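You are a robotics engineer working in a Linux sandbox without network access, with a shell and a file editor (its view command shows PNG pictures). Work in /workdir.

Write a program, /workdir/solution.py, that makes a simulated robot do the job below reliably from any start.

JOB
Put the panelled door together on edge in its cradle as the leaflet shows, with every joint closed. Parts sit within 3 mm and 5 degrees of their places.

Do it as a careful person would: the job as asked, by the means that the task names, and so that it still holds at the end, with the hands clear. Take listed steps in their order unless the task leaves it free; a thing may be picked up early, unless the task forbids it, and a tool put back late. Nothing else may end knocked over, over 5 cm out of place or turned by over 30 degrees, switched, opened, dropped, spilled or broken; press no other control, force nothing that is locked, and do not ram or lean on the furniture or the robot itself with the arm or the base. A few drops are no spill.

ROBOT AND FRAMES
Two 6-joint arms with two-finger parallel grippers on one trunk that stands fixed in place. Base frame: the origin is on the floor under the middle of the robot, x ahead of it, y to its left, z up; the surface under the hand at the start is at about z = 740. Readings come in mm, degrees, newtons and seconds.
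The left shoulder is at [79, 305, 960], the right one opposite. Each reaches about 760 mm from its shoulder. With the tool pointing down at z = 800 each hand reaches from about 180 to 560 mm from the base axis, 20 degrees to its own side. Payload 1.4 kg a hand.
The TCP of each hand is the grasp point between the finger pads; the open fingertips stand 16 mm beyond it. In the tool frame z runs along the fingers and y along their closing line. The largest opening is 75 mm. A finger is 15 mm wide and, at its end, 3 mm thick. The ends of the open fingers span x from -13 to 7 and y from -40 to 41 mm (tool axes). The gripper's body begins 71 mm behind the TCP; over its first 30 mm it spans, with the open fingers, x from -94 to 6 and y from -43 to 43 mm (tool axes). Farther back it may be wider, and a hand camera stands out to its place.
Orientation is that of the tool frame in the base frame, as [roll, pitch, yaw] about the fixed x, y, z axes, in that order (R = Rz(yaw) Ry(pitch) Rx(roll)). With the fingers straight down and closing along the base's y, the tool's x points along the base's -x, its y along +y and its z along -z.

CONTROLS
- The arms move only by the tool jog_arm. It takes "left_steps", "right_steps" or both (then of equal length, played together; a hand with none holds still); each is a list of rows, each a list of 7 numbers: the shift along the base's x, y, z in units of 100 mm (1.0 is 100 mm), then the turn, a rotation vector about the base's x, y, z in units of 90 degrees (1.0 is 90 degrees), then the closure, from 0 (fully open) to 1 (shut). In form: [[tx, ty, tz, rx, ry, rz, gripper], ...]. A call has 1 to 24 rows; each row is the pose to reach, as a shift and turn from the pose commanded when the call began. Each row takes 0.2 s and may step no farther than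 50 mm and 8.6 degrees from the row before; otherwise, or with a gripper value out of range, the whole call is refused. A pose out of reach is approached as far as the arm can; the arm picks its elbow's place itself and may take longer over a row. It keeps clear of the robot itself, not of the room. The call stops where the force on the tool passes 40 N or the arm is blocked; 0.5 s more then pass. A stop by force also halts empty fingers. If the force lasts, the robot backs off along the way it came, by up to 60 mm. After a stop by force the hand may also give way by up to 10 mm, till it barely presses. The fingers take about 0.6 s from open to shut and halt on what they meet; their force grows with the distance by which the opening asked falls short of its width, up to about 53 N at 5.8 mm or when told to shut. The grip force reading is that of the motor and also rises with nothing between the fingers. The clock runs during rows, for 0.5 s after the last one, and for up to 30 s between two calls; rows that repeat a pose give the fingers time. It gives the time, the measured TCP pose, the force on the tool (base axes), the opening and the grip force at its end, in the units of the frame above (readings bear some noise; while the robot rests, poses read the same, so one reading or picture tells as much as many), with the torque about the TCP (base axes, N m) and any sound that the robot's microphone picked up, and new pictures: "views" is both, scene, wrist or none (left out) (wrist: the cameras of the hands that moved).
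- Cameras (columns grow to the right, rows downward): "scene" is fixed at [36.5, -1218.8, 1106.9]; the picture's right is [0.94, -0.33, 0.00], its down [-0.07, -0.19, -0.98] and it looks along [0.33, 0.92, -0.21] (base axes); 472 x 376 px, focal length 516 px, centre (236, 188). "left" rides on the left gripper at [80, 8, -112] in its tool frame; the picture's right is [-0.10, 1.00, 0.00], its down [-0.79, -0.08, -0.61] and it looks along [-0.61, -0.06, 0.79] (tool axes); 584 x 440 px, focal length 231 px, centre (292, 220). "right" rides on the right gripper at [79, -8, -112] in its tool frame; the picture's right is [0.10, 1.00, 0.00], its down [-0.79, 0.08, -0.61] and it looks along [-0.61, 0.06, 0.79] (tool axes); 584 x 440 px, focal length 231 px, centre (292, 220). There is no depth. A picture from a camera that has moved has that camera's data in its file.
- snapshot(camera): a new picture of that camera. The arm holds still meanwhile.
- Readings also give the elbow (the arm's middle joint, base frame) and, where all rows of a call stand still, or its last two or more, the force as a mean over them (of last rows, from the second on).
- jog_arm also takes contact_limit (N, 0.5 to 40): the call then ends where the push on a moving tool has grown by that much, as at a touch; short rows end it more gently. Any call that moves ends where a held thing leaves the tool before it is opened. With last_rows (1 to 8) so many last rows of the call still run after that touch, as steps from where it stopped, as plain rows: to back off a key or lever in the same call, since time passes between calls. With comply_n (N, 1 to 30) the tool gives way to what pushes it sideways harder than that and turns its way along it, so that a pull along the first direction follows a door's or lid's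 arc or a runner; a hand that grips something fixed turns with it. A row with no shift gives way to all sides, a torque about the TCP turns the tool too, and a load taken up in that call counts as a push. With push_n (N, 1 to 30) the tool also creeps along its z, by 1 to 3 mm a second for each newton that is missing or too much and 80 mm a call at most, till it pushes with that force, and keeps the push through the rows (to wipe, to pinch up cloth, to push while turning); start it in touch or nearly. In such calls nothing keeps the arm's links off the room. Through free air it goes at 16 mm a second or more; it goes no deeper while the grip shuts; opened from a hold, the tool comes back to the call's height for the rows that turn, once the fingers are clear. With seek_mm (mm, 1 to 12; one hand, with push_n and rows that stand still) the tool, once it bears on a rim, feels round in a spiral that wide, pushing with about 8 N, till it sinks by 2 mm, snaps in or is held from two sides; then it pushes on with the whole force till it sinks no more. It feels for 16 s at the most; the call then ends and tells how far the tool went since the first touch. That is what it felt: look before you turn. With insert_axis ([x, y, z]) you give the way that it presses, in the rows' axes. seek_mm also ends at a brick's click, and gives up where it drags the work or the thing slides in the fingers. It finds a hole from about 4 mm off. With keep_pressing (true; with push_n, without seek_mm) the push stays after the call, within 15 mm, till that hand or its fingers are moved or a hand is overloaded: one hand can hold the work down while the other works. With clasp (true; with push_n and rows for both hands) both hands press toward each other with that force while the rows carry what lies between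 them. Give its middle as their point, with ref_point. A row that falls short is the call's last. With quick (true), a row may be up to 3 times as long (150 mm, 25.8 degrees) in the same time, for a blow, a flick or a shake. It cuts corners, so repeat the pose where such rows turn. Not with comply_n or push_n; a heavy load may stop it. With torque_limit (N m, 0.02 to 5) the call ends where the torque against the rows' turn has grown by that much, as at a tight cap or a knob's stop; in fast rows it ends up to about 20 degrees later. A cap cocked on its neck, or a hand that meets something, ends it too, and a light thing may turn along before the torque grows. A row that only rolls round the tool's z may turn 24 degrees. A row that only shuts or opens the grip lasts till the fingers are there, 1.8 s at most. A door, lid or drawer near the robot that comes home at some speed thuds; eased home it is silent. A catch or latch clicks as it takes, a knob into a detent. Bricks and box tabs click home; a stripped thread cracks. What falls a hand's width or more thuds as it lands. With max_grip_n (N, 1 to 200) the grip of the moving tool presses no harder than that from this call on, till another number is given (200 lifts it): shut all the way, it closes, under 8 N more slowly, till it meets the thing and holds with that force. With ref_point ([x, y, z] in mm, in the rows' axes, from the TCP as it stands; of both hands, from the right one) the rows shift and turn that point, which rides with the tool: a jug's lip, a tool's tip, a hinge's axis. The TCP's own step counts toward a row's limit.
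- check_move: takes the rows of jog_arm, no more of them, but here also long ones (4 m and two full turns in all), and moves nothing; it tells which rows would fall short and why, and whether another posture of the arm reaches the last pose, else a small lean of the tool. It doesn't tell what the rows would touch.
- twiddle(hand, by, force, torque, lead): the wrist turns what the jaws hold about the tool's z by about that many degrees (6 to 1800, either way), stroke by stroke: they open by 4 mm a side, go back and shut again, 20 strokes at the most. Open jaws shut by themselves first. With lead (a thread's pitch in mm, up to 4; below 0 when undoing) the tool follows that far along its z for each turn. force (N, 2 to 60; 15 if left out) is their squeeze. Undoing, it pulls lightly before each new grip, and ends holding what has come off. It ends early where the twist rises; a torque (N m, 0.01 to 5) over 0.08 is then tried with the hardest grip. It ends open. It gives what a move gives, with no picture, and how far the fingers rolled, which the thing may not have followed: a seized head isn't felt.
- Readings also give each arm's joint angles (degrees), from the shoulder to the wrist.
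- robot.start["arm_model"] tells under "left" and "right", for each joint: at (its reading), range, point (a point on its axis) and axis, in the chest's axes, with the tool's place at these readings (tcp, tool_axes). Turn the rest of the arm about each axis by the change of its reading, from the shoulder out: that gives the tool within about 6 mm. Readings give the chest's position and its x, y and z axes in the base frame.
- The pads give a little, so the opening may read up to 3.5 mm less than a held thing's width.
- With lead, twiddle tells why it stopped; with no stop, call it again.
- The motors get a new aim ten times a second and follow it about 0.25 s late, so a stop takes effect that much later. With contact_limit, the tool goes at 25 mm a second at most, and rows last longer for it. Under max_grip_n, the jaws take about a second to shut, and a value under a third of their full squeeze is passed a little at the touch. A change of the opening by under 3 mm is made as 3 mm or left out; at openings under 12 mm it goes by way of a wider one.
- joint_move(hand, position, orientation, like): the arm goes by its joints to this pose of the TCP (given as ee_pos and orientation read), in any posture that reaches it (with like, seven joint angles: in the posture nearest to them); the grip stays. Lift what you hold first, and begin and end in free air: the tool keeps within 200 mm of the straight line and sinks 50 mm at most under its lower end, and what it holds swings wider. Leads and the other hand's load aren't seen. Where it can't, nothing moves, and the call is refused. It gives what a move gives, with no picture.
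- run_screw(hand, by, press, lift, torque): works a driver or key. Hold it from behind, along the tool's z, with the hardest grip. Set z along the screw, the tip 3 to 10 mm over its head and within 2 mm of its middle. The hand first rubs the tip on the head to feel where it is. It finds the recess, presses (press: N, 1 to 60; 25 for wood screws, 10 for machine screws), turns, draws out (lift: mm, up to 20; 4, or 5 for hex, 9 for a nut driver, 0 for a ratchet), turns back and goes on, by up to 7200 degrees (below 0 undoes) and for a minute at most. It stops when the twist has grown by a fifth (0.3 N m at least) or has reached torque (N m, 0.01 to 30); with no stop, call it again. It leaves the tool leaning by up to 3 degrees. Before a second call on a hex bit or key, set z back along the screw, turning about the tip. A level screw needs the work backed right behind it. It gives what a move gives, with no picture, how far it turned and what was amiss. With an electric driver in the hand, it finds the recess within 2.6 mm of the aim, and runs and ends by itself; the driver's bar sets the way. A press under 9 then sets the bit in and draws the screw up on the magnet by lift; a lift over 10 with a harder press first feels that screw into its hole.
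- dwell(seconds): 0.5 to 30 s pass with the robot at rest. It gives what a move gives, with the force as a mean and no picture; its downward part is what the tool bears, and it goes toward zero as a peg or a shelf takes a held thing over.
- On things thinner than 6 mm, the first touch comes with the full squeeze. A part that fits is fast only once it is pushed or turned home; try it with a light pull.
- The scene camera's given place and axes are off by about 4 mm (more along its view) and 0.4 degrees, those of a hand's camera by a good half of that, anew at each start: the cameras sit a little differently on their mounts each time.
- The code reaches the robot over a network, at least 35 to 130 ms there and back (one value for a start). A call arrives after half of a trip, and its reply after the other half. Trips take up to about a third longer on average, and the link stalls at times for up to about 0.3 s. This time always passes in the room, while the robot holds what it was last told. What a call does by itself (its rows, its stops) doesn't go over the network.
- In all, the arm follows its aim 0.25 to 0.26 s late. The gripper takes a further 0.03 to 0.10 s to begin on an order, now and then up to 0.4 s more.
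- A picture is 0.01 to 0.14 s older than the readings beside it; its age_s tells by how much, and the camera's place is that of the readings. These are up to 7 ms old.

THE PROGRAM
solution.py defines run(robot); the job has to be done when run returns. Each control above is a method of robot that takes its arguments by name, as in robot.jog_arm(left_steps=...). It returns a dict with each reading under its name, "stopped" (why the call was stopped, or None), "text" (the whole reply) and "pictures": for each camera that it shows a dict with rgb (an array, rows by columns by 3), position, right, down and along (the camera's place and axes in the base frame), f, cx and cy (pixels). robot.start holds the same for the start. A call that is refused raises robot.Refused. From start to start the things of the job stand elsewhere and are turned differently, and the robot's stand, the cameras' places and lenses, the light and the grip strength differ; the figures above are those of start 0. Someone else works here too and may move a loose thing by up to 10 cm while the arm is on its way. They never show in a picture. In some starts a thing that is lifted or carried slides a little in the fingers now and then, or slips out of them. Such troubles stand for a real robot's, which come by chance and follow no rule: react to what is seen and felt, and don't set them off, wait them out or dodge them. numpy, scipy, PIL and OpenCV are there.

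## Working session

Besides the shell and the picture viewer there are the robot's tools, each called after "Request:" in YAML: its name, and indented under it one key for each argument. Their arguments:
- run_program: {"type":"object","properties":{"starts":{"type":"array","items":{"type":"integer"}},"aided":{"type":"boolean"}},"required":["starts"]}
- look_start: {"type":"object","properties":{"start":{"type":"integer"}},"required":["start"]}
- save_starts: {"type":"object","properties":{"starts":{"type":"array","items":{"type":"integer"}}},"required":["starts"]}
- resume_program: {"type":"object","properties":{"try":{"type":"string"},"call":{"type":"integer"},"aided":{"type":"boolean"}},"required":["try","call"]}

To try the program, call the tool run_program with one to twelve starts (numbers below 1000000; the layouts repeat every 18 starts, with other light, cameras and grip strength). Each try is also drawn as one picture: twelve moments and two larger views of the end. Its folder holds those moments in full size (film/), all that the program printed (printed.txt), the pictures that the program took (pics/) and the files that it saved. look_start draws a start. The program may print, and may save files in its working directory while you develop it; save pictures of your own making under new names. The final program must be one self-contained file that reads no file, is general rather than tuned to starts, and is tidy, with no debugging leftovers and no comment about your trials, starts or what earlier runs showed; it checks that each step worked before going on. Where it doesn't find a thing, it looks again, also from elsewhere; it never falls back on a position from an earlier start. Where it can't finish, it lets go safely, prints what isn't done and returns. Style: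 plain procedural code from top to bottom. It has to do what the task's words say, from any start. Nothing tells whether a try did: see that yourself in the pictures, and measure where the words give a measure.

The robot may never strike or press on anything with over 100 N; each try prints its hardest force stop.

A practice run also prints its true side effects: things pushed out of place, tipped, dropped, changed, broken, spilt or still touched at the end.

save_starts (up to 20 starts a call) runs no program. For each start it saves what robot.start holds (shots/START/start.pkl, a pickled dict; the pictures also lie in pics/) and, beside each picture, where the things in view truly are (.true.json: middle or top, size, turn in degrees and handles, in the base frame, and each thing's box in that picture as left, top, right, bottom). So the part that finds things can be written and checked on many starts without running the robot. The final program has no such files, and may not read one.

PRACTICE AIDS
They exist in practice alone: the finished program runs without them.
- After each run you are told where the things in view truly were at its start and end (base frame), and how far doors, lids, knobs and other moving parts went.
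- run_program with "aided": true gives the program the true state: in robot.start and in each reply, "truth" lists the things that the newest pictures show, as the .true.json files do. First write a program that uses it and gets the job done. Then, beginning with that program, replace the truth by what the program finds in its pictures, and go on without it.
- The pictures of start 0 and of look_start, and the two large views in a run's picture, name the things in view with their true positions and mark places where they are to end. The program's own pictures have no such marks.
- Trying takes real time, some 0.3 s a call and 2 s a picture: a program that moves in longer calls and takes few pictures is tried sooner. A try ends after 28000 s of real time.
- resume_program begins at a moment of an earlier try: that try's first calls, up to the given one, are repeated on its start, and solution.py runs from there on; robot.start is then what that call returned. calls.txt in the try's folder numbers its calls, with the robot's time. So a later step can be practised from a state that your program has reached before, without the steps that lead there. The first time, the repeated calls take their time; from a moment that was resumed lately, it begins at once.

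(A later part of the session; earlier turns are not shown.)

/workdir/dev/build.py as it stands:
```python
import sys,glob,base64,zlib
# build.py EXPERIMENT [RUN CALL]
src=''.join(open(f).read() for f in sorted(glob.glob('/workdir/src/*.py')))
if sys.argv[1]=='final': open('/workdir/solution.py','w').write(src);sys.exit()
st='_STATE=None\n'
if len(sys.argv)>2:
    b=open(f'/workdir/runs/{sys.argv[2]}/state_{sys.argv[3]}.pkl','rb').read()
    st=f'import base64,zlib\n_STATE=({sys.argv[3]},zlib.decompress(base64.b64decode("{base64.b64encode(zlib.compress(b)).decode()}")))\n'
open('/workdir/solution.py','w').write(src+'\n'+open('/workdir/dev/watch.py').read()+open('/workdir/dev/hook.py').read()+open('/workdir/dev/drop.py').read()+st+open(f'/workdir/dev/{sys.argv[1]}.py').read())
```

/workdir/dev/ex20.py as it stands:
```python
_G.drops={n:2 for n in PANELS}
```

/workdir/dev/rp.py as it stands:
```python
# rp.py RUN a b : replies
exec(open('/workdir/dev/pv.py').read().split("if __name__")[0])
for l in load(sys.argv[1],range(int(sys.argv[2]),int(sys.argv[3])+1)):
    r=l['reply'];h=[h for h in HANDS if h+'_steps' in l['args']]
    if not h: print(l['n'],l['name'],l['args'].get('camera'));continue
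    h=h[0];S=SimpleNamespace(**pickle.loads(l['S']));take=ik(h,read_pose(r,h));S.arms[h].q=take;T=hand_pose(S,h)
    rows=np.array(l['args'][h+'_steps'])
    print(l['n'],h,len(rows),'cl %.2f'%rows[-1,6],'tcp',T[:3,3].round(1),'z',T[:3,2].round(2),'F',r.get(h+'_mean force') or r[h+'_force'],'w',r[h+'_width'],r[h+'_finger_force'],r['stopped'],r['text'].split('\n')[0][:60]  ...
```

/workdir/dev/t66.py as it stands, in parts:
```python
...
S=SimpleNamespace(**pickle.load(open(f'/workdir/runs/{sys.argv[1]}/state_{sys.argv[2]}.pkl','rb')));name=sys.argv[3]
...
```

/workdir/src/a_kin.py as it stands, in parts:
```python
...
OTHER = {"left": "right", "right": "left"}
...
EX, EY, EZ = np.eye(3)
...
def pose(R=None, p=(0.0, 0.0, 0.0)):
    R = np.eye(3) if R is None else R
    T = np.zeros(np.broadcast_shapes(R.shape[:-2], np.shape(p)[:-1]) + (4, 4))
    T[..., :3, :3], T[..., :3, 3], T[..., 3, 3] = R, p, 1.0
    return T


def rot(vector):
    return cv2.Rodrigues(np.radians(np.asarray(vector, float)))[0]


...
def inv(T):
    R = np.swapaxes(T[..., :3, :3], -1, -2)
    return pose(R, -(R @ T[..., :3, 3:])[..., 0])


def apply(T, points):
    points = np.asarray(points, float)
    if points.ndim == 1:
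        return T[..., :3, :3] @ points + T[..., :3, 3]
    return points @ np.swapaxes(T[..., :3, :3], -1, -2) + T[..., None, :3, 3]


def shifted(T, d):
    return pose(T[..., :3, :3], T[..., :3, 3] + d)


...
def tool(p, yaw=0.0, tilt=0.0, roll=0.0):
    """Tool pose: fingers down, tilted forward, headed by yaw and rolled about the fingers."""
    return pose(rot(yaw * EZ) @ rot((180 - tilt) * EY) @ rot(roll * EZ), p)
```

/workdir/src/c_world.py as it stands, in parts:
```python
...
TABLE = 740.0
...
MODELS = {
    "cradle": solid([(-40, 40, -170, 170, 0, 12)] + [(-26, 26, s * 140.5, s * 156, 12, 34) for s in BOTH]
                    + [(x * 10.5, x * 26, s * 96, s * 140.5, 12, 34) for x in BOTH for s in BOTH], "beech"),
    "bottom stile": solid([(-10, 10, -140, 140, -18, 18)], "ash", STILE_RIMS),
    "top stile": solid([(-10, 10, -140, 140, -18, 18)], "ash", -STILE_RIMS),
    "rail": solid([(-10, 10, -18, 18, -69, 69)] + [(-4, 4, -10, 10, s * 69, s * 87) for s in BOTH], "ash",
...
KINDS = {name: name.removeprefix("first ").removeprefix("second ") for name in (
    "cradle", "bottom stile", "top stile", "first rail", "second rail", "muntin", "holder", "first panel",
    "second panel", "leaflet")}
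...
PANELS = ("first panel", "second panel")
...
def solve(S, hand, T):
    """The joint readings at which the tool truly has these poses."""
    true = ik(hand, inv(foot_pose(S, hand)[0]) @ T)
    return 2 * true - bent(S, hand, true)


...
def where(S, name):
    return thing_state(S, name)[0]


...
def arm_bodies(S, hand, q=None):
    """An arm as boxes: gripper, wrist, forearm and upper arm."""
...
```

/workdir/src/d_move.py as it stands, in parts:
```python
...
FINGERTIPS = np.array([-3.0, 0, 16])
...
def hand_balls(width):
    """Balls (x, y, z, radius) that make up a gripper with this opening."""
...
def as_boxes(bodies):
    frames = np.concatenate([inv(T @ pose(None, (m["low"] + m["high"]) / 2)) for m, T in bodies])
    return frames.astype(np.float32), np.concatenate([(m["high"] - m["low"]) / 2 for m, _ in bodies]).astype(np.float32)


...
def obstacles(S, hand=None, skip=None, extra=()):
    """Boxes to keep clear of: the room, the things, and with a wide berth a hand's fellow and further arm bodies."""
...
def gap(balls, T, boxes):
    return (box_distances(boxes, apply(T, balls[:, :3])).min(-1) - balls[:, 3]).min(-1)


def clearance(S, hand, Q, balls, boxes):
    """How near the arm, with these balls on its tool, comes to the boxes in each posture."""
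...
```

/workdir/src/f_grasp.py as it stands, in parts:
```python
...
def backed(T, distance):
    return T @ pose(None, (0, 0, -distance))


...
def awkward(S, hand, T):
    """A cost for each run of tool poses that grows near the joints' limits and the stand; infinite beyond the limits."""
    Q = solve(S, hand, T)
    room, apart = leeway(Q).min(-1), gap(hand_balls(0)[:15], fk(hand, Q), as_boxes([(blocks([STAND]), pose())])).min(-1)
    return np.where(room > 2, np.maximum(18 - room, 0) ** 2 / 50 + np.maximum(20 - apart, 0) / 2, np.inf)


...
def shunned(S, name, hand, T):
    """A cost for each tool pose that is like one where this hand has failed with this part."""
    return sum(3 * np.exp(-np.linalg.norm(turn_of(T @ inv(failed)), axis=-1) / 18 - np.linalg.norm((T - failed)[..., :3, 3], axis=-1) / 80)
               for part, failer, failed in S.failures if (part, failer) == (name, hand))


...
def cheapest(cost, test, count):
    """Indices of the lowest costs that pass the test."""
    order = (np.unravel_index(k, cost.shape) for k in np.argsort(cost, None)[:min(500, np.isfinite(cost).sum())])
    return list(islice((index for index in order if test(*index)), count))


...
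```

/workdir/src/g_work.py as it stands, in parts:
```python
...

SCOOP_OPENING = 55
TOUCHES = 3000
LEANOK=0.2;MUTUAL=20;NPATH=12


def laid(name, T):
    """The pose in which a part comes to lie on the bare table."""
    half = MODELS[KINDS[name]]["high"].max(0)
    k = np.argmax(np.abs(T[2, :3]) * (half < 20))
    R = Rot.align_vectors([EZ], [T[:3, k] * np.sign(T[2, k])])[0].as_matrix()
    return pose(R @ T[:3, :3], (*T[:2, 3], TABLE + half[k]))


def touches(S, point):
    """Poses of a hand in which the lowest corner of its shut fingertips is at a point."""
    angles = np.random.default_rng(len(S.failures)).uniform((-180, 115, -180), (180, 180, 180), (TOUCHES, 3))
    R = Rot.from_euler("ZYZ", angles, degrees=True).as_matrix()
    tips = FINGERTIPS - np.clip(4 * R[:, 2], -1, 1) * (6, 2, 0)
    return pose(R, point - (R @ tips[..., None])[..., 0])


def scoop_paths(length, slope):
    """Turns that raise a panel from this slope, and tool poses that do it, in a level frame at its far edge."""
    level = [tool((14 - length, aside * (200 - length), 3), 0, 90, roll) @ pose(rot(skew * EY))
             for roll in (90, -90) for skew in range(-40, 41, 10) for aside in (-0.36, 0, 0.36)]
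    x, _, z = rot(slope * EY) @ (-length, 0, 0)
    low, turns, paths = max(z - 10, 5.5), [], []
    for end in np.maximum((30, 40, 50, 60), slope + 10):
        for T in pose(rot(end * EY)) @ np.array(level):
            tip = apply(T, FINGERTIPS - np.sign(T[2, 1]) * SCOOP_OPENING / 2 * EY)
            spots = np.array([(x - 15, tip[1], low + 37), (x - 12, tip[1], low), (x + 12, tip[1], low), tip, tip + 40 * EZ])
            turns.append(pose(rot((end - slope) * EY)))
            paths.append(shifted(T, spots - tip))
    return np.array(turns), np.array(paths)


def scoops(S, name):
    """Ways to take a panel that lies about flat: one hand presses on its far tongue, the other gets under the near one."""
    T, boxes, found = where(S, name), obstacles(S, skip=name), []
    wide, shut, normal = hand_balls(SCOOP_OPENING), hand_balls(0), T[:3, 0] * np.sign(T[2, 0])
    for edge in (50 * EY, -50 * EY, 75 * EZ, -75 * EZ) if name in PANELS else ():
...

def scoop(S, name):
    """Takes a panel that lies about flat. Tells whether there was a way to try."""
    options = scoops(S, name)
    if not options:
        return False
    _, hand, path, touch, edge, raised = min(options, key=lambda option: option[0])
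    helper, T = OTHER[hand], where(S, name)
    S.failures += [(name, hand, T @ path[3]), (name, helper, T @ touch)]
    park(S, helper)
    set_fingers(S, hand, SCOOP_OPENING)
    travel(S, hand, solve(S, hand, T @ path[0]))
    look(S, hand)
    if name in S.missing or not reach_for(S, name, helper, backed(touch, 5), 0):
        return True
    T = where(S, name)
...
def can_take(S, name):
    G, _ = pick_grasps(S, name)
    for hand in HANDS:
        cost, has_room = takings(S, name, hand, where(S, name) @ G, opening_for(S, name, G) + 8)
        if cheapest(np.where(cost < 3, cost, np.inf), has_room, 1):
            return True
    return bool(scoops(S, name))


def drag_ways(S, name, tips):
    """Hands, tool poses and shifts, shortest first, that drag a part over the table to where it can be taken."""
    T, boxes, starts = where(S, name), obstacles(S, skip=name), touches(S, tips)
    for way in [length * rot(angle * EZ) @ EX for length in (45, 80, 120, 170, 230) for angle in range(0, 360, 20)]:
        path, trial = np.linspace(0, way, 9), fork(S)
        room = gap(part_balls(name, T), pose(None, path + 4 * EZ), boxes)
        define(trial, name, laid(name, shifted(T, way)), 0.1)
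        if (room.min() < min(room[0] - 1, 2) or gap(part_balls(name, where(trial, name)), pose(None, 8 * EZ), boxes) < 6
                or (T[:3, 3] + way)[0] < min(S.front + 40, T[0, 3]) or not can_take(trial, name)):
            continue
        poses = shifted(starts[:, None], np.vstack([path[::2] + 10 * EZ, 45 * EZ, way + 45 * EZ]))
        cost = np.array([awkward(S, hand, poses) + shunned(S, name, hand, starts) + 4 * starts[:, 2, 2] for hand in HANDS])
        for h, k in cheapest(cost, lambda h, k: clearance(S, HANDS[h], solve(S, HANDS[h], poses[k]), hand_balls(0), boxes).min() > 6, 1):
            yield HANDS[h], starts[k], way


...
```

```bash
cd /workdir; export OMP_NUM_THREADS=1 OPENBLAS_NUM_THREADS=1; (timeout 570 python3 dev/t67.py drag 0 > dev/a0.txt) & timeout 570 python3 dev/t67.py drag 1 > dev/a1.txt; wait; cat dev/a0.txt dev/a1.txt | grep -v 'drag \['; python3 dev/rp.py 042_start0 274 290 | cut -c1-220
```

```text
0 120 [ 599. -139.] rel [ 140. -150.] long dir [0.9 0.4] drag None
2 120 [ 583. -153.] rel [ 124. -164.] long dir [1.  0.3] drag None
6 120 [ 609. -113.] rel [ 149. -124.] long dir [0.8 0.6] drag None
8 121 [ 488. -134.] rel [ 123. -101.] long dir [0.3 0.9] drag None
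10 121 [ 566. -360.] rel [ 200. -328.] long dir [0.2 1. ] drag None
12 121 [ 590. -299.] rel [ 224. -267.] long dir [-0.7  0.7] drag None
44 125 [ 677. -130.] rel [ 308. -251.] long dir [-0.3  0.9] drag None
60 127 [ 623. -272.] rel [ 245. -343.] long dir [-0.2  1. ] drag None
66 128 [595. -19.] rel [ 124. -103.] long dir [-0.3  1. ] drag None
68 128 [615. -96.] rel [ 144. -181.] long dir [-0.7  0.7] drag None
76 129 [ 540. -266.] rel [  63. -233.] long dir [0.5 0.9] drag None
84 130 [703. -35.] rel [ 288. -214.] long dir [0.9 0.5] drag None
88 131 [629.  60.] rel [ 157. -108.] long dir [-0.4  0.9] drag None
92 131 [624.  72.] rel [152. -96.] long dir [-0.6  0.8] drag None
direct 0.60 drag 0.10 48 187.8184576034546
1 120 [ 783. -344.] rel [ 324. -355.] long dir [0.6 0.8] drag None
15 121 [ 537. -269.] rel [ 172. -236.] long dir [-0.3  1. ] drag None
21 122 [ 864. -210.] rel [ 394. -276.] long dir [-0.5  0.9] drag None
83 130 [669. -32.] rel [ 254. -211.] long dir [-0.6  0.8] drag None
87 130 [589.  54.] rel [ 174. -125.] long dir [-1.   0.2] drag None
89 131 [652. 141.] rel [180. -27.] long dir [-0.1  1. ] drag None
direct 0.62 drag 0.25 48 191.69136929512024
274 right 15 cl 1.00 tcp [ 617.3 -174.   950.8] z [ 0.52  0.37 -0.77] F [9.3, 0.5, 1.7] w 0.0 37.4 None 
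275 right 14 cl 1.00 tcp [ 545.4 -102.4  807.8] z [ 0.22  0.28 -0.94] F [0.54, -0.59, 2.14] w 0.0 37.7 None 
276 snapshot right
277 right 6 cl 1.00 tcp [ 550.9 -100.3  785.9] z [ 0.24  0.29 -0.93] F [0.56, -0.21, 1.96] w 0.0 37.9 None 
278 right 2 cl 1.00 tcp [ 543.6 -102.4  772.2] z [ 0.21  0.28 -0.94] F [0.4, -1.4, 8.4] w 0.0 37.1 None 
279 right 4 cl 1.00 tcp [553.3 -77.  773.6] z [ 0.23  0.31 -0.92] F [-6.1, -3.4, 4.7] w 0.0 37.1 None 
280 right 2 cl 1.00 tcp [553.7 -60.5 771.9] z [ 0.23  0.31 -0.92] F [-6.3, -3.6, 4.9] w 0.0 38.3 None 
281 right 2 cl 1.00 tcp [556.6 -42.7 771.3] z [ 0.23  0.31 -0.93] F [-7.8, -3.0, 4.9] w 0.0 37.7 None 
282 right 2 cl 1.00 tcp [559.2 -26.2 770.4] z [ 0.22  0.31 -0.93] F [-7.4, -3.6, 3.2] w 0.0 37.7 None 
283 right 2 cl 1.00 tcp [561.9 -11.1 769.2] z [ 0.22  0.3  -0.93] F [-8.3, -3.5, 2.7] w 0.0 37.9 None 
284 right 3 cl 1.00 tcp [564.9   6.3 769.4] z [ 0.22  0.3  -0.93] F [-8.7, -5.1, 3.5] w 0.0 38.2 None 
285 right 3 cl 1.00 tcp [567.3  22.5 767.1] z [ 0.22  0.3  -0.93] F [-8.5, -6.0, 3.7] w 0.0 37.6 None 
286 right 1 cl 1.00 tcp [570.5  23.4 768.9] z [ 0.23  0.3  -0.93] F [2.2, 1.7, 0.1] w 0.0 37.6 None 
287 right 11 cl 1.00 tcp [567.3  21.9 834.7] z [ 0.22  0.29 -0.93] F [-0.62, -0.75, -2.65] w 0.0 37.6 None 
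288 right 3 cl 0.00 tcp [568.5  22.7 833.1] z [ 0.22  0.3  -0.93] F [-1.37, -1.04, -2.71] w 75.0 0.1 None 
289 right 14 cl 0.00 tcp [557.3 -92.  892.3] z [ 0.25  0.28 -0.93] F [4.55, 1.55, -0.79] w 75.0 0.0 None 
290 snapshot right
```

```bash
cd /workdir; python3 - <<'E'
s=open('src/g_work.py').read()
a=s.index('SCOOP_OPENING = 55');b=s.index('def scoop(S')
new='''SCOOP_OPENING = 55


def laid(name, T):
    """The pose in which a part comes to lie on the bare table."""
    half = MODELS[KINDS[name]]["high"].max(0)
    k = np.argmax(np.abs(T[2, :3]) * (half < 20))
    R = Rot.align_vectors([EZ], [T[:3, k] * np.sign(T[2, k])])[0].as_matrix()
    return pose(R @ T[:3, :3], (*T[:2, 3], TABLE + half[k]))


def touches(S, points):
    """Poses of a hand in which the lowest corner of its shut fingertips is at one of the points."""
    rng = np.random.default_rng(len(S.failures))
    R = Rot.from_euler("ZYZ", rng.uniform((-180, 115, -180), (180, 180, 180), (3000, 3)), degrees=True).as_matrix()
    tips = FINGERTIPS - np.clip(4 * R[:, 2], -1, 1) * (6, 2, 0)
    return pose(R, rng.choice(points, len(R)) - (R @ tips[..., None])[..., 0])


@cache
def scoop_paths(length, slope):
    """Turns that raise a panel from this slope, and tool poses that do it, in a level frame at its far edge."""
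    level = [tool((14 - length, aside * (200 - length), 3), 0, 90, roll) @ pose(rot(skew * EY))
             for roll in (90, -90) for skew in range(-40, 41, 10) for aside in (-0.36, 0, 0.36)]
    x, _, z = rot(slope * EY) @ (-length, 0, 0)
    low, turns, paths = max(z - 10, 5.5), [], []
    for end in np.maximum((30, 40, 50, 60), slope + 10):
        for T in pose(rot(end * EY)) @ np.array(level):
            tip = apply(T, FINGERTIPS - np.sign(T[2, 1]) * SCOOP_OPENING / 2 * EY)
            spots = np.array([(x - 15, tip[1], low + 37), (x - 12, tip[1], low), (x + 12, tip[1], low), tip, tip + 40 * EZ])
            turns.append(pose(rot((end - slope) * EY)))
            paths.append(shifted(T, spots - tip))
    return np.array(turns), np.array(paths)


def roomy(S, hand, runs, cost, opening, boxes, margins, count):
    """Indices of the cheapest runs of tool poses that keep these margins from the boxes."""
    def has_room(k):
        return np.all(clearance(S, hand, solve(S, hand, runs[k]), hand_balls(opening), boxes) > margins)

    return [k for k, in cheapest(cost, has_room, count)]


def side_by_side(S, hand, path, touch):
    """Whether a hand can scoop along a path while the other one is at the pose touch."""
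    Q, R = solve(S, hand, path[1:4]), solve(S, OTHER[hand], touch)
    scooper, helper = arm_bodies(S, hand, Q[0]) + arm_bodies(S, hand, Q[2]), arm_bodies(S, OTHER[hand], R[0])
    return (clearance(S, OTHER[hand], R, hand_balls(0), as_boxes(scooper)).min() > 20
            and clearance(S, hand, Q, hand_balls(SCOOP_OPENING), as_boxes(helper)).min() > 20)


def scoops(S, name):
    """Ways to take a panel that lies about flat: one hand presses on its far tongue, the other gets under the near one."""
    T, boxes, shut = where(S, name), obstacles(S, skip=name), hand_balls(0)
    normal = T[:3, 0] * np.sign(T[2, 0])
    for edge in (50 * EY, -50 * EY, 75 * EZ, -75 * EZ) if name in PANELS else ():
        length, way = 2 * np.abs(edge).sum(), T[:3, :3] @ np.sign(edge)
        along, slope = np.cross(normal, way), -np.degrees(np.arcsin(way[2]))
        if abs(along[2]) > 0.2 or not -3 < slope < 50:
            continue
        F = pose(rot(-slope * along) @ np.array([way, along, normal]).T, apply(T, edge) - 3 * normal)
        turns, paths = (F @ poses for poses in scoop_paths(length, round(slope)))
        presses = touches(S, apply(T, edge) + 3 * normal - 6 * way + np.outer((-0.3, 0, 0.3), (200 - length) * along))
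        raised, presses = turns @ inv(F) @ T, presses[presses[:, :3, 2] @ way < 0.2]
        presses = np.stack([presses, backed(presses, 45)], 1)
        path_cost, press_cost = (np.abs((poses[:, 0, :3, 3] - F[:3, 3]) @ along) / 40 for poses in (paths, presses))
        path_cost += 3 * np.abs(paths[:, 0, :3, 2] @ along) - 3 * paths[:, 0, 2, 2]
        press_cost += presses[:, 0, :3, 2] @ (2 * way + 3 * EZ)
        for hand, helper in OTHER.items():
            cost = path_cost + awkward(S, hand, paths) + shunned(S, name, hand, paths[:, 3])
            help_cost = press_cost + awkward(S, helper, presses) + shunned(S, name, helper, presses[:, 0])
            some_paths = roomy(S, hand, paths, cost, SCOOP_OPENING, boxes, (10, 0, 0, 5, 5), 12)
            some_presses = roomy(S, helper, presses, help_cost, 0, boxes, 1, 60 * bool(some_paths))
            for k in some_paths:
                panel = as_boxes([(MODELS["panel"], raised[k])])
                fitting = (j for j in some_presses if gap(shut[shut[:, 2] < 0], presses[j, 0], panel) > 3
                           and side_by_side(S, hand, paths[k], presses[j]))
                for j in islice(fitting, 1):
                    yield cost[k] + help_cost[j], hand, *(inv(T) @ P for P in (paths[k], presses[j, 0], F, raised[k]))


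'''
s=s[:a]+new+s[b:]
s=s.replace('''    options = scoops(S, name)
    if not options:
        return False
    _, hand, path, touch, edge, raised = min(options, key=lambda option: option[0])
''','''    best = min(scoops(S, name), key=lambda option: option[0], default=None)
    if best is None:
        return False
    _, hand, path, touch, edge, raised = best
''').replace('return bool(scoops(S, name))','return any(scoops(S, name))').replace('touches(S, tips)','touches(S, [tips])')
open('src/g_work.py','w').write(s)
s=open('dev/t67.py').read().replace('bool(scoops','any(scoops');open('dev/t67.py','w').write(s)
open('dev/ex20.py','w').write('_G.drops={n:1 for n in PANELS}\n')
E
export OMP_NUM_THREADS=1 OPENBLAS_NUM_THREADS=1; (timeout 570 python3 dev/t67.py x 0 > dev/a0.txt) & timeout 570 python3 dev/t67.py x 1 > dev/a1.txt; wait; tail -qn1 dev/a0.txt dev/a1.txt; python3 dev/build.py ex20
```

```text
direct 0.60 drag 0.00 48 32.62320280075073
direct 0.60 drag 0.00 48 32.47496199607849
```

Request:
run_program:
  starts: [0,2,4,13,7,10]
  aided: true

```text
start 0: the program ran to its end; ended at 1648 s after 1572 calls; force stops 0; side effects: none; picture: runs/043_start0/film.png
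truly, at the start (base frame, mm): ash stile middle [597.0, 9.0, 758.0], turned -73.0 degrees; ash stile middle [494.0, 339.0, 758.0], turned 25.0 degrees; ash rail middle [347.0, -213.0, 750.0], turned -106.0 degrees; ash rail middle [339.0, -420.0, 750.0], turned -97.0 degrees; ash muntin middle [338.0, -339.0, 750.0], turned -79.0 degrees; walnut panel middle [544.0, -334.0, 823.0], turned -123.0 degrees; walnut panel middle [588.0, -363.0, 823.0], turned -123.0 degrees; model drawer middle [326.0, 595.0, 760.0], turned -87.0 degrees; model drawer middle [439.0, 595.0, 760.0], turned -90.0 degrees; model drawer middle [552.0, 595.0, 760.0], turned -93.0 degrees; striped model door middle [331.0, 725.0, 793.0], turned -90.0 degrees; striped model door middle [369.0, 725.0, 793.0], turned -90.0 degrees; panel holder middle [566.0, -348.0, 752.0], turned -123.0 degrees; narrow model backboard middle [411.0, 725.0, 793.0], turned -90.0 degrees; narrow model backboard middle [449.0, 725.0, 793.0], turned -90.0 degrees; back holder middle [430.0, 725.0, 753.0], turned -90.0 degrees
truly, at the end (base frame, mm): ash stile middle [470.0, -30.0, 770.0], turned -90.0 degrees; ash stile middle [470.0, -30.0, 944.0], turned -90.0 degrees; ash rail middle [470.0, 92.0, 857.0], turned -90.0 degrees; ash rail middle [470.0, -152.0, 857.0], turned 90.0 degrees; ash muntin middle [470.0, -30.0, 857.0], turned -90.0 degrees; walnut panel middle [470.0, 31.0, 856.0], turned -90.0 degrees; walnut panel middle [470.0, -89.0, 856.0], turned 90.0 degrees; model drawer middle [326.0, 595.0, 760.0], turned -87.0 degrees; striped model door middle [331.0, 725.0, 793.0], turned -90.0 degrees; model drawer middle [439.0, 595.0, 760.0], turned -90.0 degrees; striped model door middle [369.0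, 725.0, 793.0], turned -90.0 degrees; narrow model backboard middle [411.0, 725.0, 793.0], turned -90.0 degrees; narrow model backboard middle [449.0, 725.0, 793.0], turned -90.0 degrees; back holder middle [430.0, 725.0, 753.0], turned -90.0 degrees; wide model backboard middle [487.0, 725.0, 793.0], turned -90.0 degrees; model drawer middle [552.0, 595.0, 760.0], turned -93.0 degrees
Trying again: the first panel has slipped out of the right hand.
Trying again: the second panel has slipped out of the right hand.
Trying again: something is in the way of the right hand.
The door is together.

start 2: the program ran to its end; ended at 1454 s after 1011 calls; force stops 0; side effects: none; picture: runs/043_start2/film.png
truly, at the start (base frame, mm): ash stile middle [341.0, 245.0, 758.0], turned -127.0 degrees; ash stile middle [406.0, 425.0, 758.0], turned 3.0 degrees; ash rail middle [366.0, -121.0, 750.0], turned -99.0 degrees; ash rail middle [354.0, -349.0, 750.0], turned -91.0 degrees; ash muntin middle [393.0, -265.0, 750.0], turned -85.0 degrees; walnut panel middle [539.0, -269.0, 823.0], turned -107.0 degrees; walnut panel middle [589.0, -284.0, 823.0], turned -107.0 degrees; panel holder middle [564.0, -277.0, 752.0], turned -107.0 degrees
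truly, at the end (base frame, mm): ash stile middle [470.0, 70.0, 770.0], turned 90.0 degrees; ash stile middle [406.0, 425.0, 758.0], turned 3.0 degrees; ash rail middle [470.0, 193.0, 857.0], turned -90.0 degrees; ash rail middle [470.0, -52.0, 857.0], turned 90.0 degrees; ash muntin middle [470.0, 70.0, 857.0], turned 91.0 degrees; walnut panel middle [470.0, 130.0, 856.0], turned -90.0 degrees; walnut panel middle [705.0, -251.0, 746.0], turned -91.0 degrees; model drawer middle [326.0, 695.0, 760.0], turned -87.0 degrees; model drawer middle [439.0, 695.0, 760.0], turned -90.0 degrees; striped model door middle [331.0, 825.0, 793.0], turned -90.0 degrees; striped model door middle [369.0, 825.0, 793.0], turned -90.0 degrees; narrow model backboard middle [411.0, 825.0, 793.0], turned -90.0 degrees
Trying again: the first panel has slipped out of the right hand.
Trying again: the second panel has slipped out of the right hand.
Trying again: no hand can bring the second panel to its place.
Trying again: no hand can bring the second panel to its place.
Trying again: no hand can bring the second panel to its place.
Trying again: no hand can bring the second panel to its place.
Trying again: no hand can bring the second panel to its place.
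Trying again: no hand can bring the second panel to its place.
Not in place: second panel, top stile.

start 4: the program ran to its end; ended at 1335 s after 958 calls; force stops 0; side effects: none; picture: runs/043_start4/film.png
truly, at the start (base frame, mm): ash stile middle [388.0, 395.0, 758.0], turned -7.0 degrees; ash stile middle [391.0, 483.0, 758.0], turned 8.0 degrees; ash rail middle [302.0, -63.0, 750.0], turned -94.0 degrees; ash rail middle [348.0, -222.0, 750.0], turned -75.0 degrees; ash muntin middle [360.0, -124.0, 750.0], turned -93.0 degrees; walnut panel middle [516.0, -107.0, 823.0], turned -118.0 degrees; walnut panel middle [561.0, -132.0, 823.0], turned -118.0 degrees
truly, at the end (base frame, mm): ash stile middle [420.0, 170.0, 770.0], turned -90.0 degrees; ash stile middle [391.0, 486.0, 758.0], turned 7.0 degrees; ash rail middle [420.0, 48.0, 857.0], turned 90.0 degrees; ash rail middle [420.0, 292.0, 857.0], turned -90.0 degrees; ash muntin middle [420.0, 169.0, 857.0], turned 90.0 degrees; walnut panel middle [420.0, 230.0, 856.0], turned -90.0 degrees; walnut panel middle [561.0, 190.0, 774.0], turned -9.0 degrees; model drawer middle [276.0, 795.0, 760.0], turned -87.0 degrees; model drawer middle [389.0, 795.0, 760.0], turned -90.0 degrees
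Trying again: the bottom stile has slipped out of the left hand.
Trying again: the first panel has slipped out of the right hand.
Trying again: I can't get hold of the second panel.
Trying again: the second panel has slipped out of the right hand.
Trying again: no hand can bring the second panel to its place.
Trying again: no hand can bring the second panel to its place.
Trying again: no hand can bring the second panel to its place.
Trying again: no hand can bring the second panel to its place.
Not in place: second panel, top stile.

start 13: the program ran to its end; ended at 2782 s after 2684 calls; force stops 0; side effects: none; picture: runs/043_start13/film.png
truly, at the start (base frame, mm): ash stile middle [306.0, 219.0, 758.0], turned -165.0 degrees; ash stile middle [354.0, 339.0, 758.0], turned -3.0 degrees; ash rail middle [267.0, -245.0, 750.0], turned -100.0 degrees; ash rail middle [258.0, -442.0, 750.0], turned -78.0 degrees; ash muntin middle [275.0, -330.0, 750.0], turned -90.0 degrees; walnut panel middle [425.0, -317.0, 823.0], turned -76.0 degrees; walnut panel middle [476.0, -305.0, 823.0], turned -76.0 degrees; panel holder middle [450.0, -311.0, 752.0], turned -76.0 degrees; leaflet middle [667.0, 31.0, 873.0], turned -94.0 degrees
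truly, at the end (base frame, mm): ash stile middle [370.0, -34.0, 781.0], turned -90.0 degrees; ash stile middle [354.0, 339.0, 758.0], turned -3.0 degrees; ash rail middle [370.0, 95.0, 858.0], turned -90.0 degrees; ash muntin middle [370.0, -27.0, 868.0], turned 90.0 degrees; walnut panel middle [268.0, 16.0, 750.0], turned -85.0 degrees; walnut panel middle [463.0, -326.0, 823.0], turned -88.0 degrees; model drawer middle [226.0, 595.0, 760.0], turned -87.0 degrees; model drawer middle [339.0, 595.0, 760.0], turned -90.0 degrees; striped model door middle [269.0, 725.0, 793.0], turned -90.0 degrees; narrow model backboard middle [311.0, 725.0, 793.0], turned -90.0 degrees; narrow model backboard middle [349.0, 725.0, 793.0], turned -90.0 degrees; wide model backboard middle [387.0, 725.0, 793.0], turned -90.0 degrees; model drawer middle [452.0, 596.0, 760.0], turned -93.0 degrees; panel holder middle [439.0, -328.0, 752.0], turned -88.0 degrees; back holder middle [330.0, 725.0, 753.0], turned -90.0 degrees; wide model backboard middle [425.0, 725.0, 793.0], turned -90.0 degrees
Trying again: the bottom stile doesn't go in.
Trying again: there is no free way for the right hand.
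Trying again: the first panel has slipped out of the right hand.
Trying again: something is in the way of the right hand.
Trying again: something is in the way of the right hand.
Trying again: something is in the way of the right hand.
Trying again: something is in the way of the right hand.
Not in place: bottom stile, second rail, muntin, first panel, second panel, top stile.

start 7: the program ran to its end; ended at 2905 s after 2001 calls; force stops 0; side effects: door panel b on the floor; door panel a was dropped, not set down; door panel b was dropped, not set down; picture: runs/043_start7/film.png
truly, at the start (base frame, mm): ash stile middle [457.0, 434.0, 758.0], turned -175.0 degrees; ash stile middle [495.0, 536.0, 758.0], turned -12.0 degrees; ash rail middle [455.0, -59.0, 750.0], turned -75.0 degrees; ash rail middle [485.0, -271.0, 750.0], turned -117.0 degrees; ash muntin middle [440.0, -170.0, 750.0], turned -87.0 degrees; walnut panel middle [614.0, -130.0, 823.0], turned -63.0 degrees; walnut panel middle [661.0, -107.0, 823.0], turned -63.0 degrees
truly, at the end (base frame, mm): ash stile middle [520.0, 170.0, 770.0], turned 90.0 degrees; ash stile middle [495.0, 536.0, 758.0], turned -12.0 degrees; ash rail middle [520.0, 291.0, 857.0], turned -90.0 degrees; ash rail middle [520.0, 47.0, 857.0], turned 90.0 degrees; ash muntin middle [520.0, 170.0, 857.0], turned -90.0 degrees; walnut panel middle [520.0, 229.0, 856.0], turned 90.0 degrees; walnut panel middle [511.0, -1047.0, 6.0], turned -22.0 degrees; model drawer middle [376.0, 795.0, 760.0], turned -87.0 degrees
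Trying again: the first panel has slipped out of the left hand.
Trying again: the second panel has slipped out of the left hand.
Trying again: I can't find the second panel.
Trying again: I can't find the second panel.
Trying again: I can't find the second panel.
Trying again: I can't find the second panel.
Trying again: no hand can bring the second panel to its place.
Trying again: no hand can bring the second panel to its place.
Not in place: second panel, top stile.

start 10: the program ran to its end; ended at 1484 s after 1118 calls; force stops 0; side effects: none; picture: runs/043_start10/film.png
truly, at the start (base frame, mm): ash stile middle [332.0, 76.0, 758.0], turned 92.0 degrees; ash stile middle [415.0, 348.0, 758.0], turned 9.0 degrees; ash rail middle [426.0, -193.0, 750.0], turned -125.0 degrees; ash rail middle [444.0, -406.0, 750.0], turned -74.0 degrees; ash muntin middle [365.0, -300.0, 750.0], turned -88.0 degrees; walnut panel middle [560.0, -247.0, 823.0], turned -84.0 degrees; walnut panel middle [611.0, -241.0, 823.0], turned -84.0 degrees; panel holder middle [585.0, -244.0, 752.0], turned -84.0 degrees
truly, at the end (base frame, mm): ash stile middle [470.0, 20.0, 770.0], turned 90.0 degrees; ash stile middle [415.0, 348.0, 758.0], turned 9.0 degrees; ash rail middle [470.0, 142.0, 857.0], turned -90.0 degrees; ash rail middle [470.0, -102.0, 857.0], turned 90.0 degrees; ash muntin middle [470.0, 20.0, 857.0], turned -90.0 degrees; walnut panel middle [470.0, 81.0, 856.0], turned -90.0 degrees; walnut panel middle [712.0, -292.0, 757.0], turned -37.0 degrees; model drawer middle [326.0, 645.0, 760.0], turned -87.0 degrees; model drawer middle [439.0, 645.0, 760.0], turned -90.0 degrees; striped model door middle [331.0, 775.0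, 793.0], turned -90.0 degrees; narrow model backboard middle [411.0, 775.0, 793.0], turned -90.0 degrees; narrow model backboard middle [449.0, 775.0, 793.0], turned -90.0 degrees; model drawer middle [552.0, 645.0, 760.0], turned -93.0 degrees; back holder middle [430.0, 775.0, 753.0], turned -90.0 degrees; wide model backboard middle [487.0, 775.0, 793.0], turned -90.0 degrees
Trying again: the muntin has slipped out of the right hand.
Trying again: the first panel has slipped out of the left hand.
Trying again: the second panel has slipped out of the right hand.
Trying again: no hand can bring the second panel to its place.
Trying again: no hand can bring the second panel to its place.
Trying again: no hand can bring the second panel to its place.
Trying again: no hand can bring the second panel to its place.
Trying again: no hand can bring the second panel to its place.
Not in place: second panel, top stile.
```

```bash
cd /workdir; for s in 0 2 4 7 10 13; do echo == $s; grep -E 'DROP|tracked|dragged|scooped|TRACE|PRINT|STOP|turn ' runs/043_start$s/out.txt | awk '!/no hand can|turn_round:|scooped.*False/' | cut -c1-150 | head -34; done
```

```text
== 0
[287] MARK DROP first panel [ 556. -117.  972.]
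[288] MARK PRINT Trying again: the first panel has slipped out of the right hand.
[288] TRACE notice_drop:728 < send:747 < set_fingers:844 < move:2470 < travel:792 < bring:1997 < put_in:2206 < run:2307
[316] MARK tracked first panel True [ 464. -355.  762.] [ 0.91 -0.4  -0.  ] truth off 9.9 tilt 90
[336] MARK dragged first panel True [ 442. -316.  540.]
[351] MARK tracked first panel True [ 453. -348.  757.] [ 0.96 -0.3  -0.  ] truth off 10.5 tilt 90
[382] MARK scooped first panel True right [ 435. -339.  825.]
[552] MARK DROP second panel [ 539. -134. 1022.]
[553] MARK PRINT Trying again: the second panel has slipped out of the right hand.
[553] TRACE notice_drop:728 < send:747 < set_fingers:844 < move:2470 < travel:792 < bring:1997 < put_in:2206 < run:2307
[578] MARK tracked second panel True [551. -53. 749.] [-1.   -0.09  0.02] truth off 12.8 tilt 91
[600] MARK PRINT Trying again: something is in the way of the right hand.
[600] TRACE settle:822 < scoop:1829 < fetch:1906 < run:2303
[628] MARK tracked second panel True [570. -49. 746.] [-1.   -0.   -0.02] truth off 13.1 tilt 90
[644] MARK dragged second panel True [615. -49. 540.]
[658] MARK tracked second panel True [602. -46. 745.] [-1.   -0.    0.01] truth off 13.2 tilt 90
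[689] MARK scooped second panel True left [597. -56. 815.]
[922] MARK PRINT The door is together.
== 2
[260] MARK DROP first panel [ 581. -151. 1003.]
[261] MARK PRINT Trying again: the first panel has slipped out of the right hand.
[261] TRACE notice_drop:728 < send:747 < set_fingers:844 < move:2470 < travel:792 < bring:1997 < put_in:2206 < run:2307
[290] MARK tracked first panel True [ 590. -226.  837.] [-0.3  -0.    0.95] truth off 14.2 tilt 17
[310] MARK dragged first panel True [ 430. -168.  540.]
[329] MARK tracked first panel True [ 589. -229.  837.] [-0.29  0.01  0.96] truth off 11.6 tilt 17
[347] MARK dragged first panel True [ 429. -171.  540.]
[381] MARK tracked first panel True [ 516. -206.  764.] [-0.96 -0.03  0.28] truth off 10.5 tilt 107
[396] MARK dragged first panel True [ 441. -179.  540.]
[411] MARK tracked first panel True [ 460. -192.  745.] [-1.    0.03 -0.  ] truth off 9.8 tilt 90
[437] MARK scooped first panel True right [ 463. -182.  816.]
[547] MARK DROP second panel [ 605. -181.  909.]
[548] MARK PRINT Trying again: the second panel has slipped out of the right hand.
[548] TRACE notice_drop:728 < send:747 < set_fingers:844 < move:2470 < travel:792 < hand_over:1925 < run:2305
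[572] MARK tracked second panel True [ 713. -239.  745.] [-1.    0.02  0.  ] truth off 14.6 tilt 90
[572] MARK dragged second panel False [ 713. -239.  745.]
[582] MARK dragged second panel False [ 713. -239.  746.]
[590] MARK dragged second panel False [ 713. -239.  746.]
[598] MARK dragged second panel False [ 713. -239.  745.]
[606] MARK dragged second panel False [ 713. -239.  745.]
[614] MARK dragged second panel False [ 713. -239.  745.]
[622] MARK PRINT Not in place: second panel, top stile.
== 4
[40] STOPPED stopped in row 8 (left hand): the held thing left the tool; the commanded pose is now the measured one
[40] MARK PRINT Trying again: the bottom stile has slipped out of the left hand.
[40] TRACE notice_drop:728 < send:747 < move:771 < move:2394 < move:2471 < travel:792 < bring:1997 < put_in:2206 < run:2307
[66] MARK tracked bottom stile True [443. 385. 750.] [ 1.  0. -0.] truth off 13.2 tilt 90
[318] MARK DROP first panel [488. -87. 953.]
[319] MARK PRINT Trying again: the first panel has slipped out of the right hand.
[319] TRACE notice_drop:728 < send:747 < set_fingers:844 < move:2470 < travel:792 < hand_over:1925 < run:2305
[347] MARK tracked first panel True [559. -75. 846.] [0.34 0.42 0.84] truth off 10.6 tilt 33
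[480] MARK PRINT Trying again: I can't get hold of the second panel.
[480] TRACE fetch:1919 < run:2303
[524] MARK DROP second panel [ 442.  107. 1039.]
[525] MARK PRINT Trying again: the second panel has slipped out of the right hand.
[525] TRACE notice_drop:728 < send:747 < set_fingers:844 < move:2470 < travel:792 < bring:1997 < put_in:2206 < run:2307
[566] MARK tracked second panel True [554. 203. 774.] [-0.73  0.68  0.  ] truth off 14.4 tilt 90
[566] MARK dragged second panel False [554. 203. 774.]
[577] MARK dragged second panel False [554. 203. 773.]
[585] MARK dragged second panel False [554. 202. 773.]
[593] MARK dragged second panel False [554. 202. 773.]
[601] MARK PRINT Not in place: second panel, top stile.
== 7
[257] MARK turn first panel 14.54858184467826
[278] MARK DROP first panel [ 406.  -42. 1079.]
[279] MARK PRINT Trying again: the first panel has slipped out of the left hand.
[279] TRACE notice_drop:728 < send:747 < set_fingers:844 < move:2470 < travel:792 < hand_over:1925 < run:2305
[304] MARK tracked first panel True [ 468. -224.  744.] [ 1.   -0.01  0.01] truth off 9.2 tilt 90
[313] MARK scooped first panel True None [ 469. -224.  743.]
[327] MARK tracked first panel True [ 466. -222.  745.] [ 1.    0.01 -0.02] truth off 11.4 tilt 90
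[358] MARK scooped first panel True right [ 468. -206.  829.]
[473] MARK turn second panel -8.20379999053769
[494] MARK DROP second panel [ 502.  -74. 1126.]
[495] MARK PRINT Trying again: the second panel has slipped out of the left hand.
[495] TRACE notice_drop:728 < send:747 < set_fingers:844 < move:2470 < travel:792 < hand_over:1925 < run:2305
[556] MARK tracked second panel False [501. -75. 540.] [0. 0. 1.] truth off 247.8 tilt 0
[615] MARK tracked second panel False [501. -75. 540.] [0. 0. 1.] truth off 247.8 tilt 0
[672] MARK PRINT Trying again: I can't find the second panel.
[672] TRACE survey:1175 < find_missing:1193 < sort_sticks:1228 < fetch:1899 < run:2303
[739] MARK tracked second panel False [501. -75. 540.] [0. 0. 1.] truth off 247.8 tilt 0
[793] MARK tracked second panel False [501. -75. 540.] [0. 0. 1.] truth off 247.8 tilt 0
[850] MARK PRINT Trying again: I can't find the second panel.
[850] TRACE survey:1175 < find_missing:1193 < sort_sticks:1228 < fetch:1899 < run:2303
[915] MARK tracked second panel False [501. -75. 540.] [ 0. -0.  1.] truth off 247.8 tilt 0
[972] MARK tracked second panel False [501. -75. 540.] [ 0. -0.  1.] truth off 247.8 tilt 0
[1030] MARK PRINT Trying again: I can't find the second panel.
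[1030] TRACE survey:1175 < find_missing:1193 < sort_sticks:1228 < fetch:1899 < run:2303
[1088] MARK tracked second panel False [501. -75. 540.] [ 0. -0.  1.] truth off 247.8 tilt 0
[1151] MARK tracked second panel False [501. -75. 540.] [ 0. -0.  1.] truth off 247.8 tilt 0
[1208] MARK PRINT Trying again: I can't find the second panel.
[1208] TRACE survey:1175 < find_missing:1193 < sort_sticks:1228 < fetch:1899 < run:2303
[1236] MARK tracked second panel True [716. 127. 787.] [-0.49 -0.87 -0.  ] truth off 231.6 tilt 0
[1236] MARK dragged second panel False [716. 127. 787.]
[1247] MARK dragged second panel False [716. 127. 787.]
[1255] MARK PRINT Not in place: second panel, top stile.
== 10
[215] STOPPED stopped in row 5 (right hand): the held thing left the tool; the commanded pose is now the measured one
[215] MARK PRINT Trying again: the muntin has slipped out of the right hand.
[215] TRACE notice_drop:728 < send:747 < move:771 < move:2394 < move:2471 < travel:792 < bring:1997 < put_in:2206 < run:2307
[240] MARK tracked muntin True [ 416. -282.  751.] [ 1.    0.   -0.01] truth off 30.9 tilt 90
[304] MARK DROP first panel [ 552.  -67. 1015.]
[305] MARK PRINT Trying again: the first panel has slipped out of the left hand.
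[305] TRACE notice_drop:728 < send:747 < set_fingers:844 < move:2470 < travel:792 < bring:1997 < put_in:2206 < run:2307
[330] MARK tracked first panel True [543.   1. 760.] [-0.92  0.38 -0.02] truth off 30.6 tilt 90
[352] MARK dragged first panel True [573. 168. 540.]
[368] MARK tracked first panel True [556.  77. 749.] [ 0.99 -0.13 -0.01] truth off 29.3 tilt 90
[380] MARK dragged first panel True [598.  93. 540.]
[395] MARK tracked first panel True [593.  88. 745.] [-1.   -0.    0.01] truth off 31.9 tilt 90
[408] MARK dragged first panel True [585. 132. 540.]
[423] MARK tracked first panel True [590. 119. 745.] [ 1.   -0.08  0.02] truth off 31.1 tilt 90
[457] MARK scooped first panel True left [591. 111. 820.]
[595] MARK turn second panel 23.269040621899286
[613] MARK DROP second panel [ 637. -255.  962.]
[614] MARK PRINT Trying again: the second panel has slipped out of the right hand.
[614] TRACE notice_drop:728 < send:747 < set_fingers:844 < move:2470 < travel:792 < bring:1997 < put_in:2206 < run:2307
[638] MARK tracked second panel True [ 736. -252.  757.] [-0.95 -0.3  -0.  ] truth off 46.1 tilt 90
[638] MARK dragged second panel False [ 736. -252.  757.]
[648] MARK dragged second panel False [ 736. -253.  757.]
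[656] MARK dragged second panel False [ 736. -252.  757.]
[664] MARK dragged second panel False [ 736. -252.  757.]
[672] MARK dragged second panel False [ 736. -252.  757.]
[680] MARK PRINT Not in place: second panel, top stile.
== 13
[148] MARK PRINT Trying again: the bottom stile doesn't go in.
[148] TRACE put_in:2213 < run:2307
[391] MARK PRINT Trying again: there is no free way for the right hand.
[391] TRACE travel:789 < hand_over:1925 < run:2305
[456] MARK DROP first panel [ 419. -149.  891.]
[457] MARK PRINT Trying again: the first panel has slipped out of the right hand.
[457] TRACE notice_drop:728 < send:747 < set_fingers:844 < move:2470 < travel:792 < hand_over:1925 < run:2305
[479] MARK tracked first panel True [ 436. -122.  760.] [ 0.93 -0.36 -0.  ] truth off 6.2 tilt 90
[494] MARK dragged first panel True [ 481. -122.  540.]
[506] MARK tracked first panel True [ 446. -122.  748.] [-0.99 -0.16 -0.03] truth off 5.8 tilt 89
[535] MARK scooped first panel True None [452. -80. 540.]
[549] MARK tracked first panel True [ 445. -124.  750.] [ 0.99 -0.16  0.01] truth off 6.2 tilt 89
[560] MARK dragged first panel True [ 490. -124.  540.]
[575] MARK tracked first panel True [ 458. -121.  749.] [0.99 0.12 0.01] truth off 6.8 tilt 90
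[596] MARK PRINT Trying again: something is in the way of the right hand.
[596] TRACE settle:822 < scoop:1826 < fetch:1906 < run:2303
[622] MARK tracked first panel True [ 461. -127.  748.] [ 0.99  0.16 -0.01] truth off 7.5 tilt 90
[643] MARK PRINT Trying again: something is in the way of the right hand.
[643] TRACE settle:822 < scoop:1826 < fetch:1906 < run:2303
[670] MARK tracked first panel True [ 461. -149.  744.] [ 1.   -0.03  0.  ] truth off 8.0 tilt 90
[689] MARK scooped first panel True None [ 459. -150.  540.]
[702] MARK tracked first panel True [ 460. -151.  744.] [1.   0.01 0.01] truth off 8.3 tilt 90
[720] MARK scooped first panel True None [ 459. -152.  540.]
[734] MARK tracked first panel True [ 460. -154.  744.] [ 1.    0.04 -0.  ] truth off 8.4 tilt 90
[754] MARK PRINT Trying again: something is in the way of the right hand.
[754] TRACE settle:822 < scoop:1826 < fetch:1906 < run:2303
[779] MARK tracked first panel True [ 461. -156.  744.] [-1.   -0.01  0.01] truth off 7.6 tilt 90
[801] MARK scooped first panel True None [ 460. -154.  540.]
[815] MARK tracked first panel True [ 461. -157.  744.] [ 1.   -0.02  0.02] truth off 7.9 tilt 90
[834] MARK PRINT Trying again: something is in the way of the right hand.
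[834] TRACE settle:822 < scoop:1826 < fetch:1906 < run:2303
[857] MARK tracked first panel True [ 461. -158.  743.] [ 1.   -0.04  0.02] truth off 8.1 tilt 90
[869] MARK dragged first panel True [ 495. -129.  540.]
[883] MARK tracked first panel True [ 508. -127.  746.] [1.   0.02 0.01] truth off 7.3 tilt 90
```

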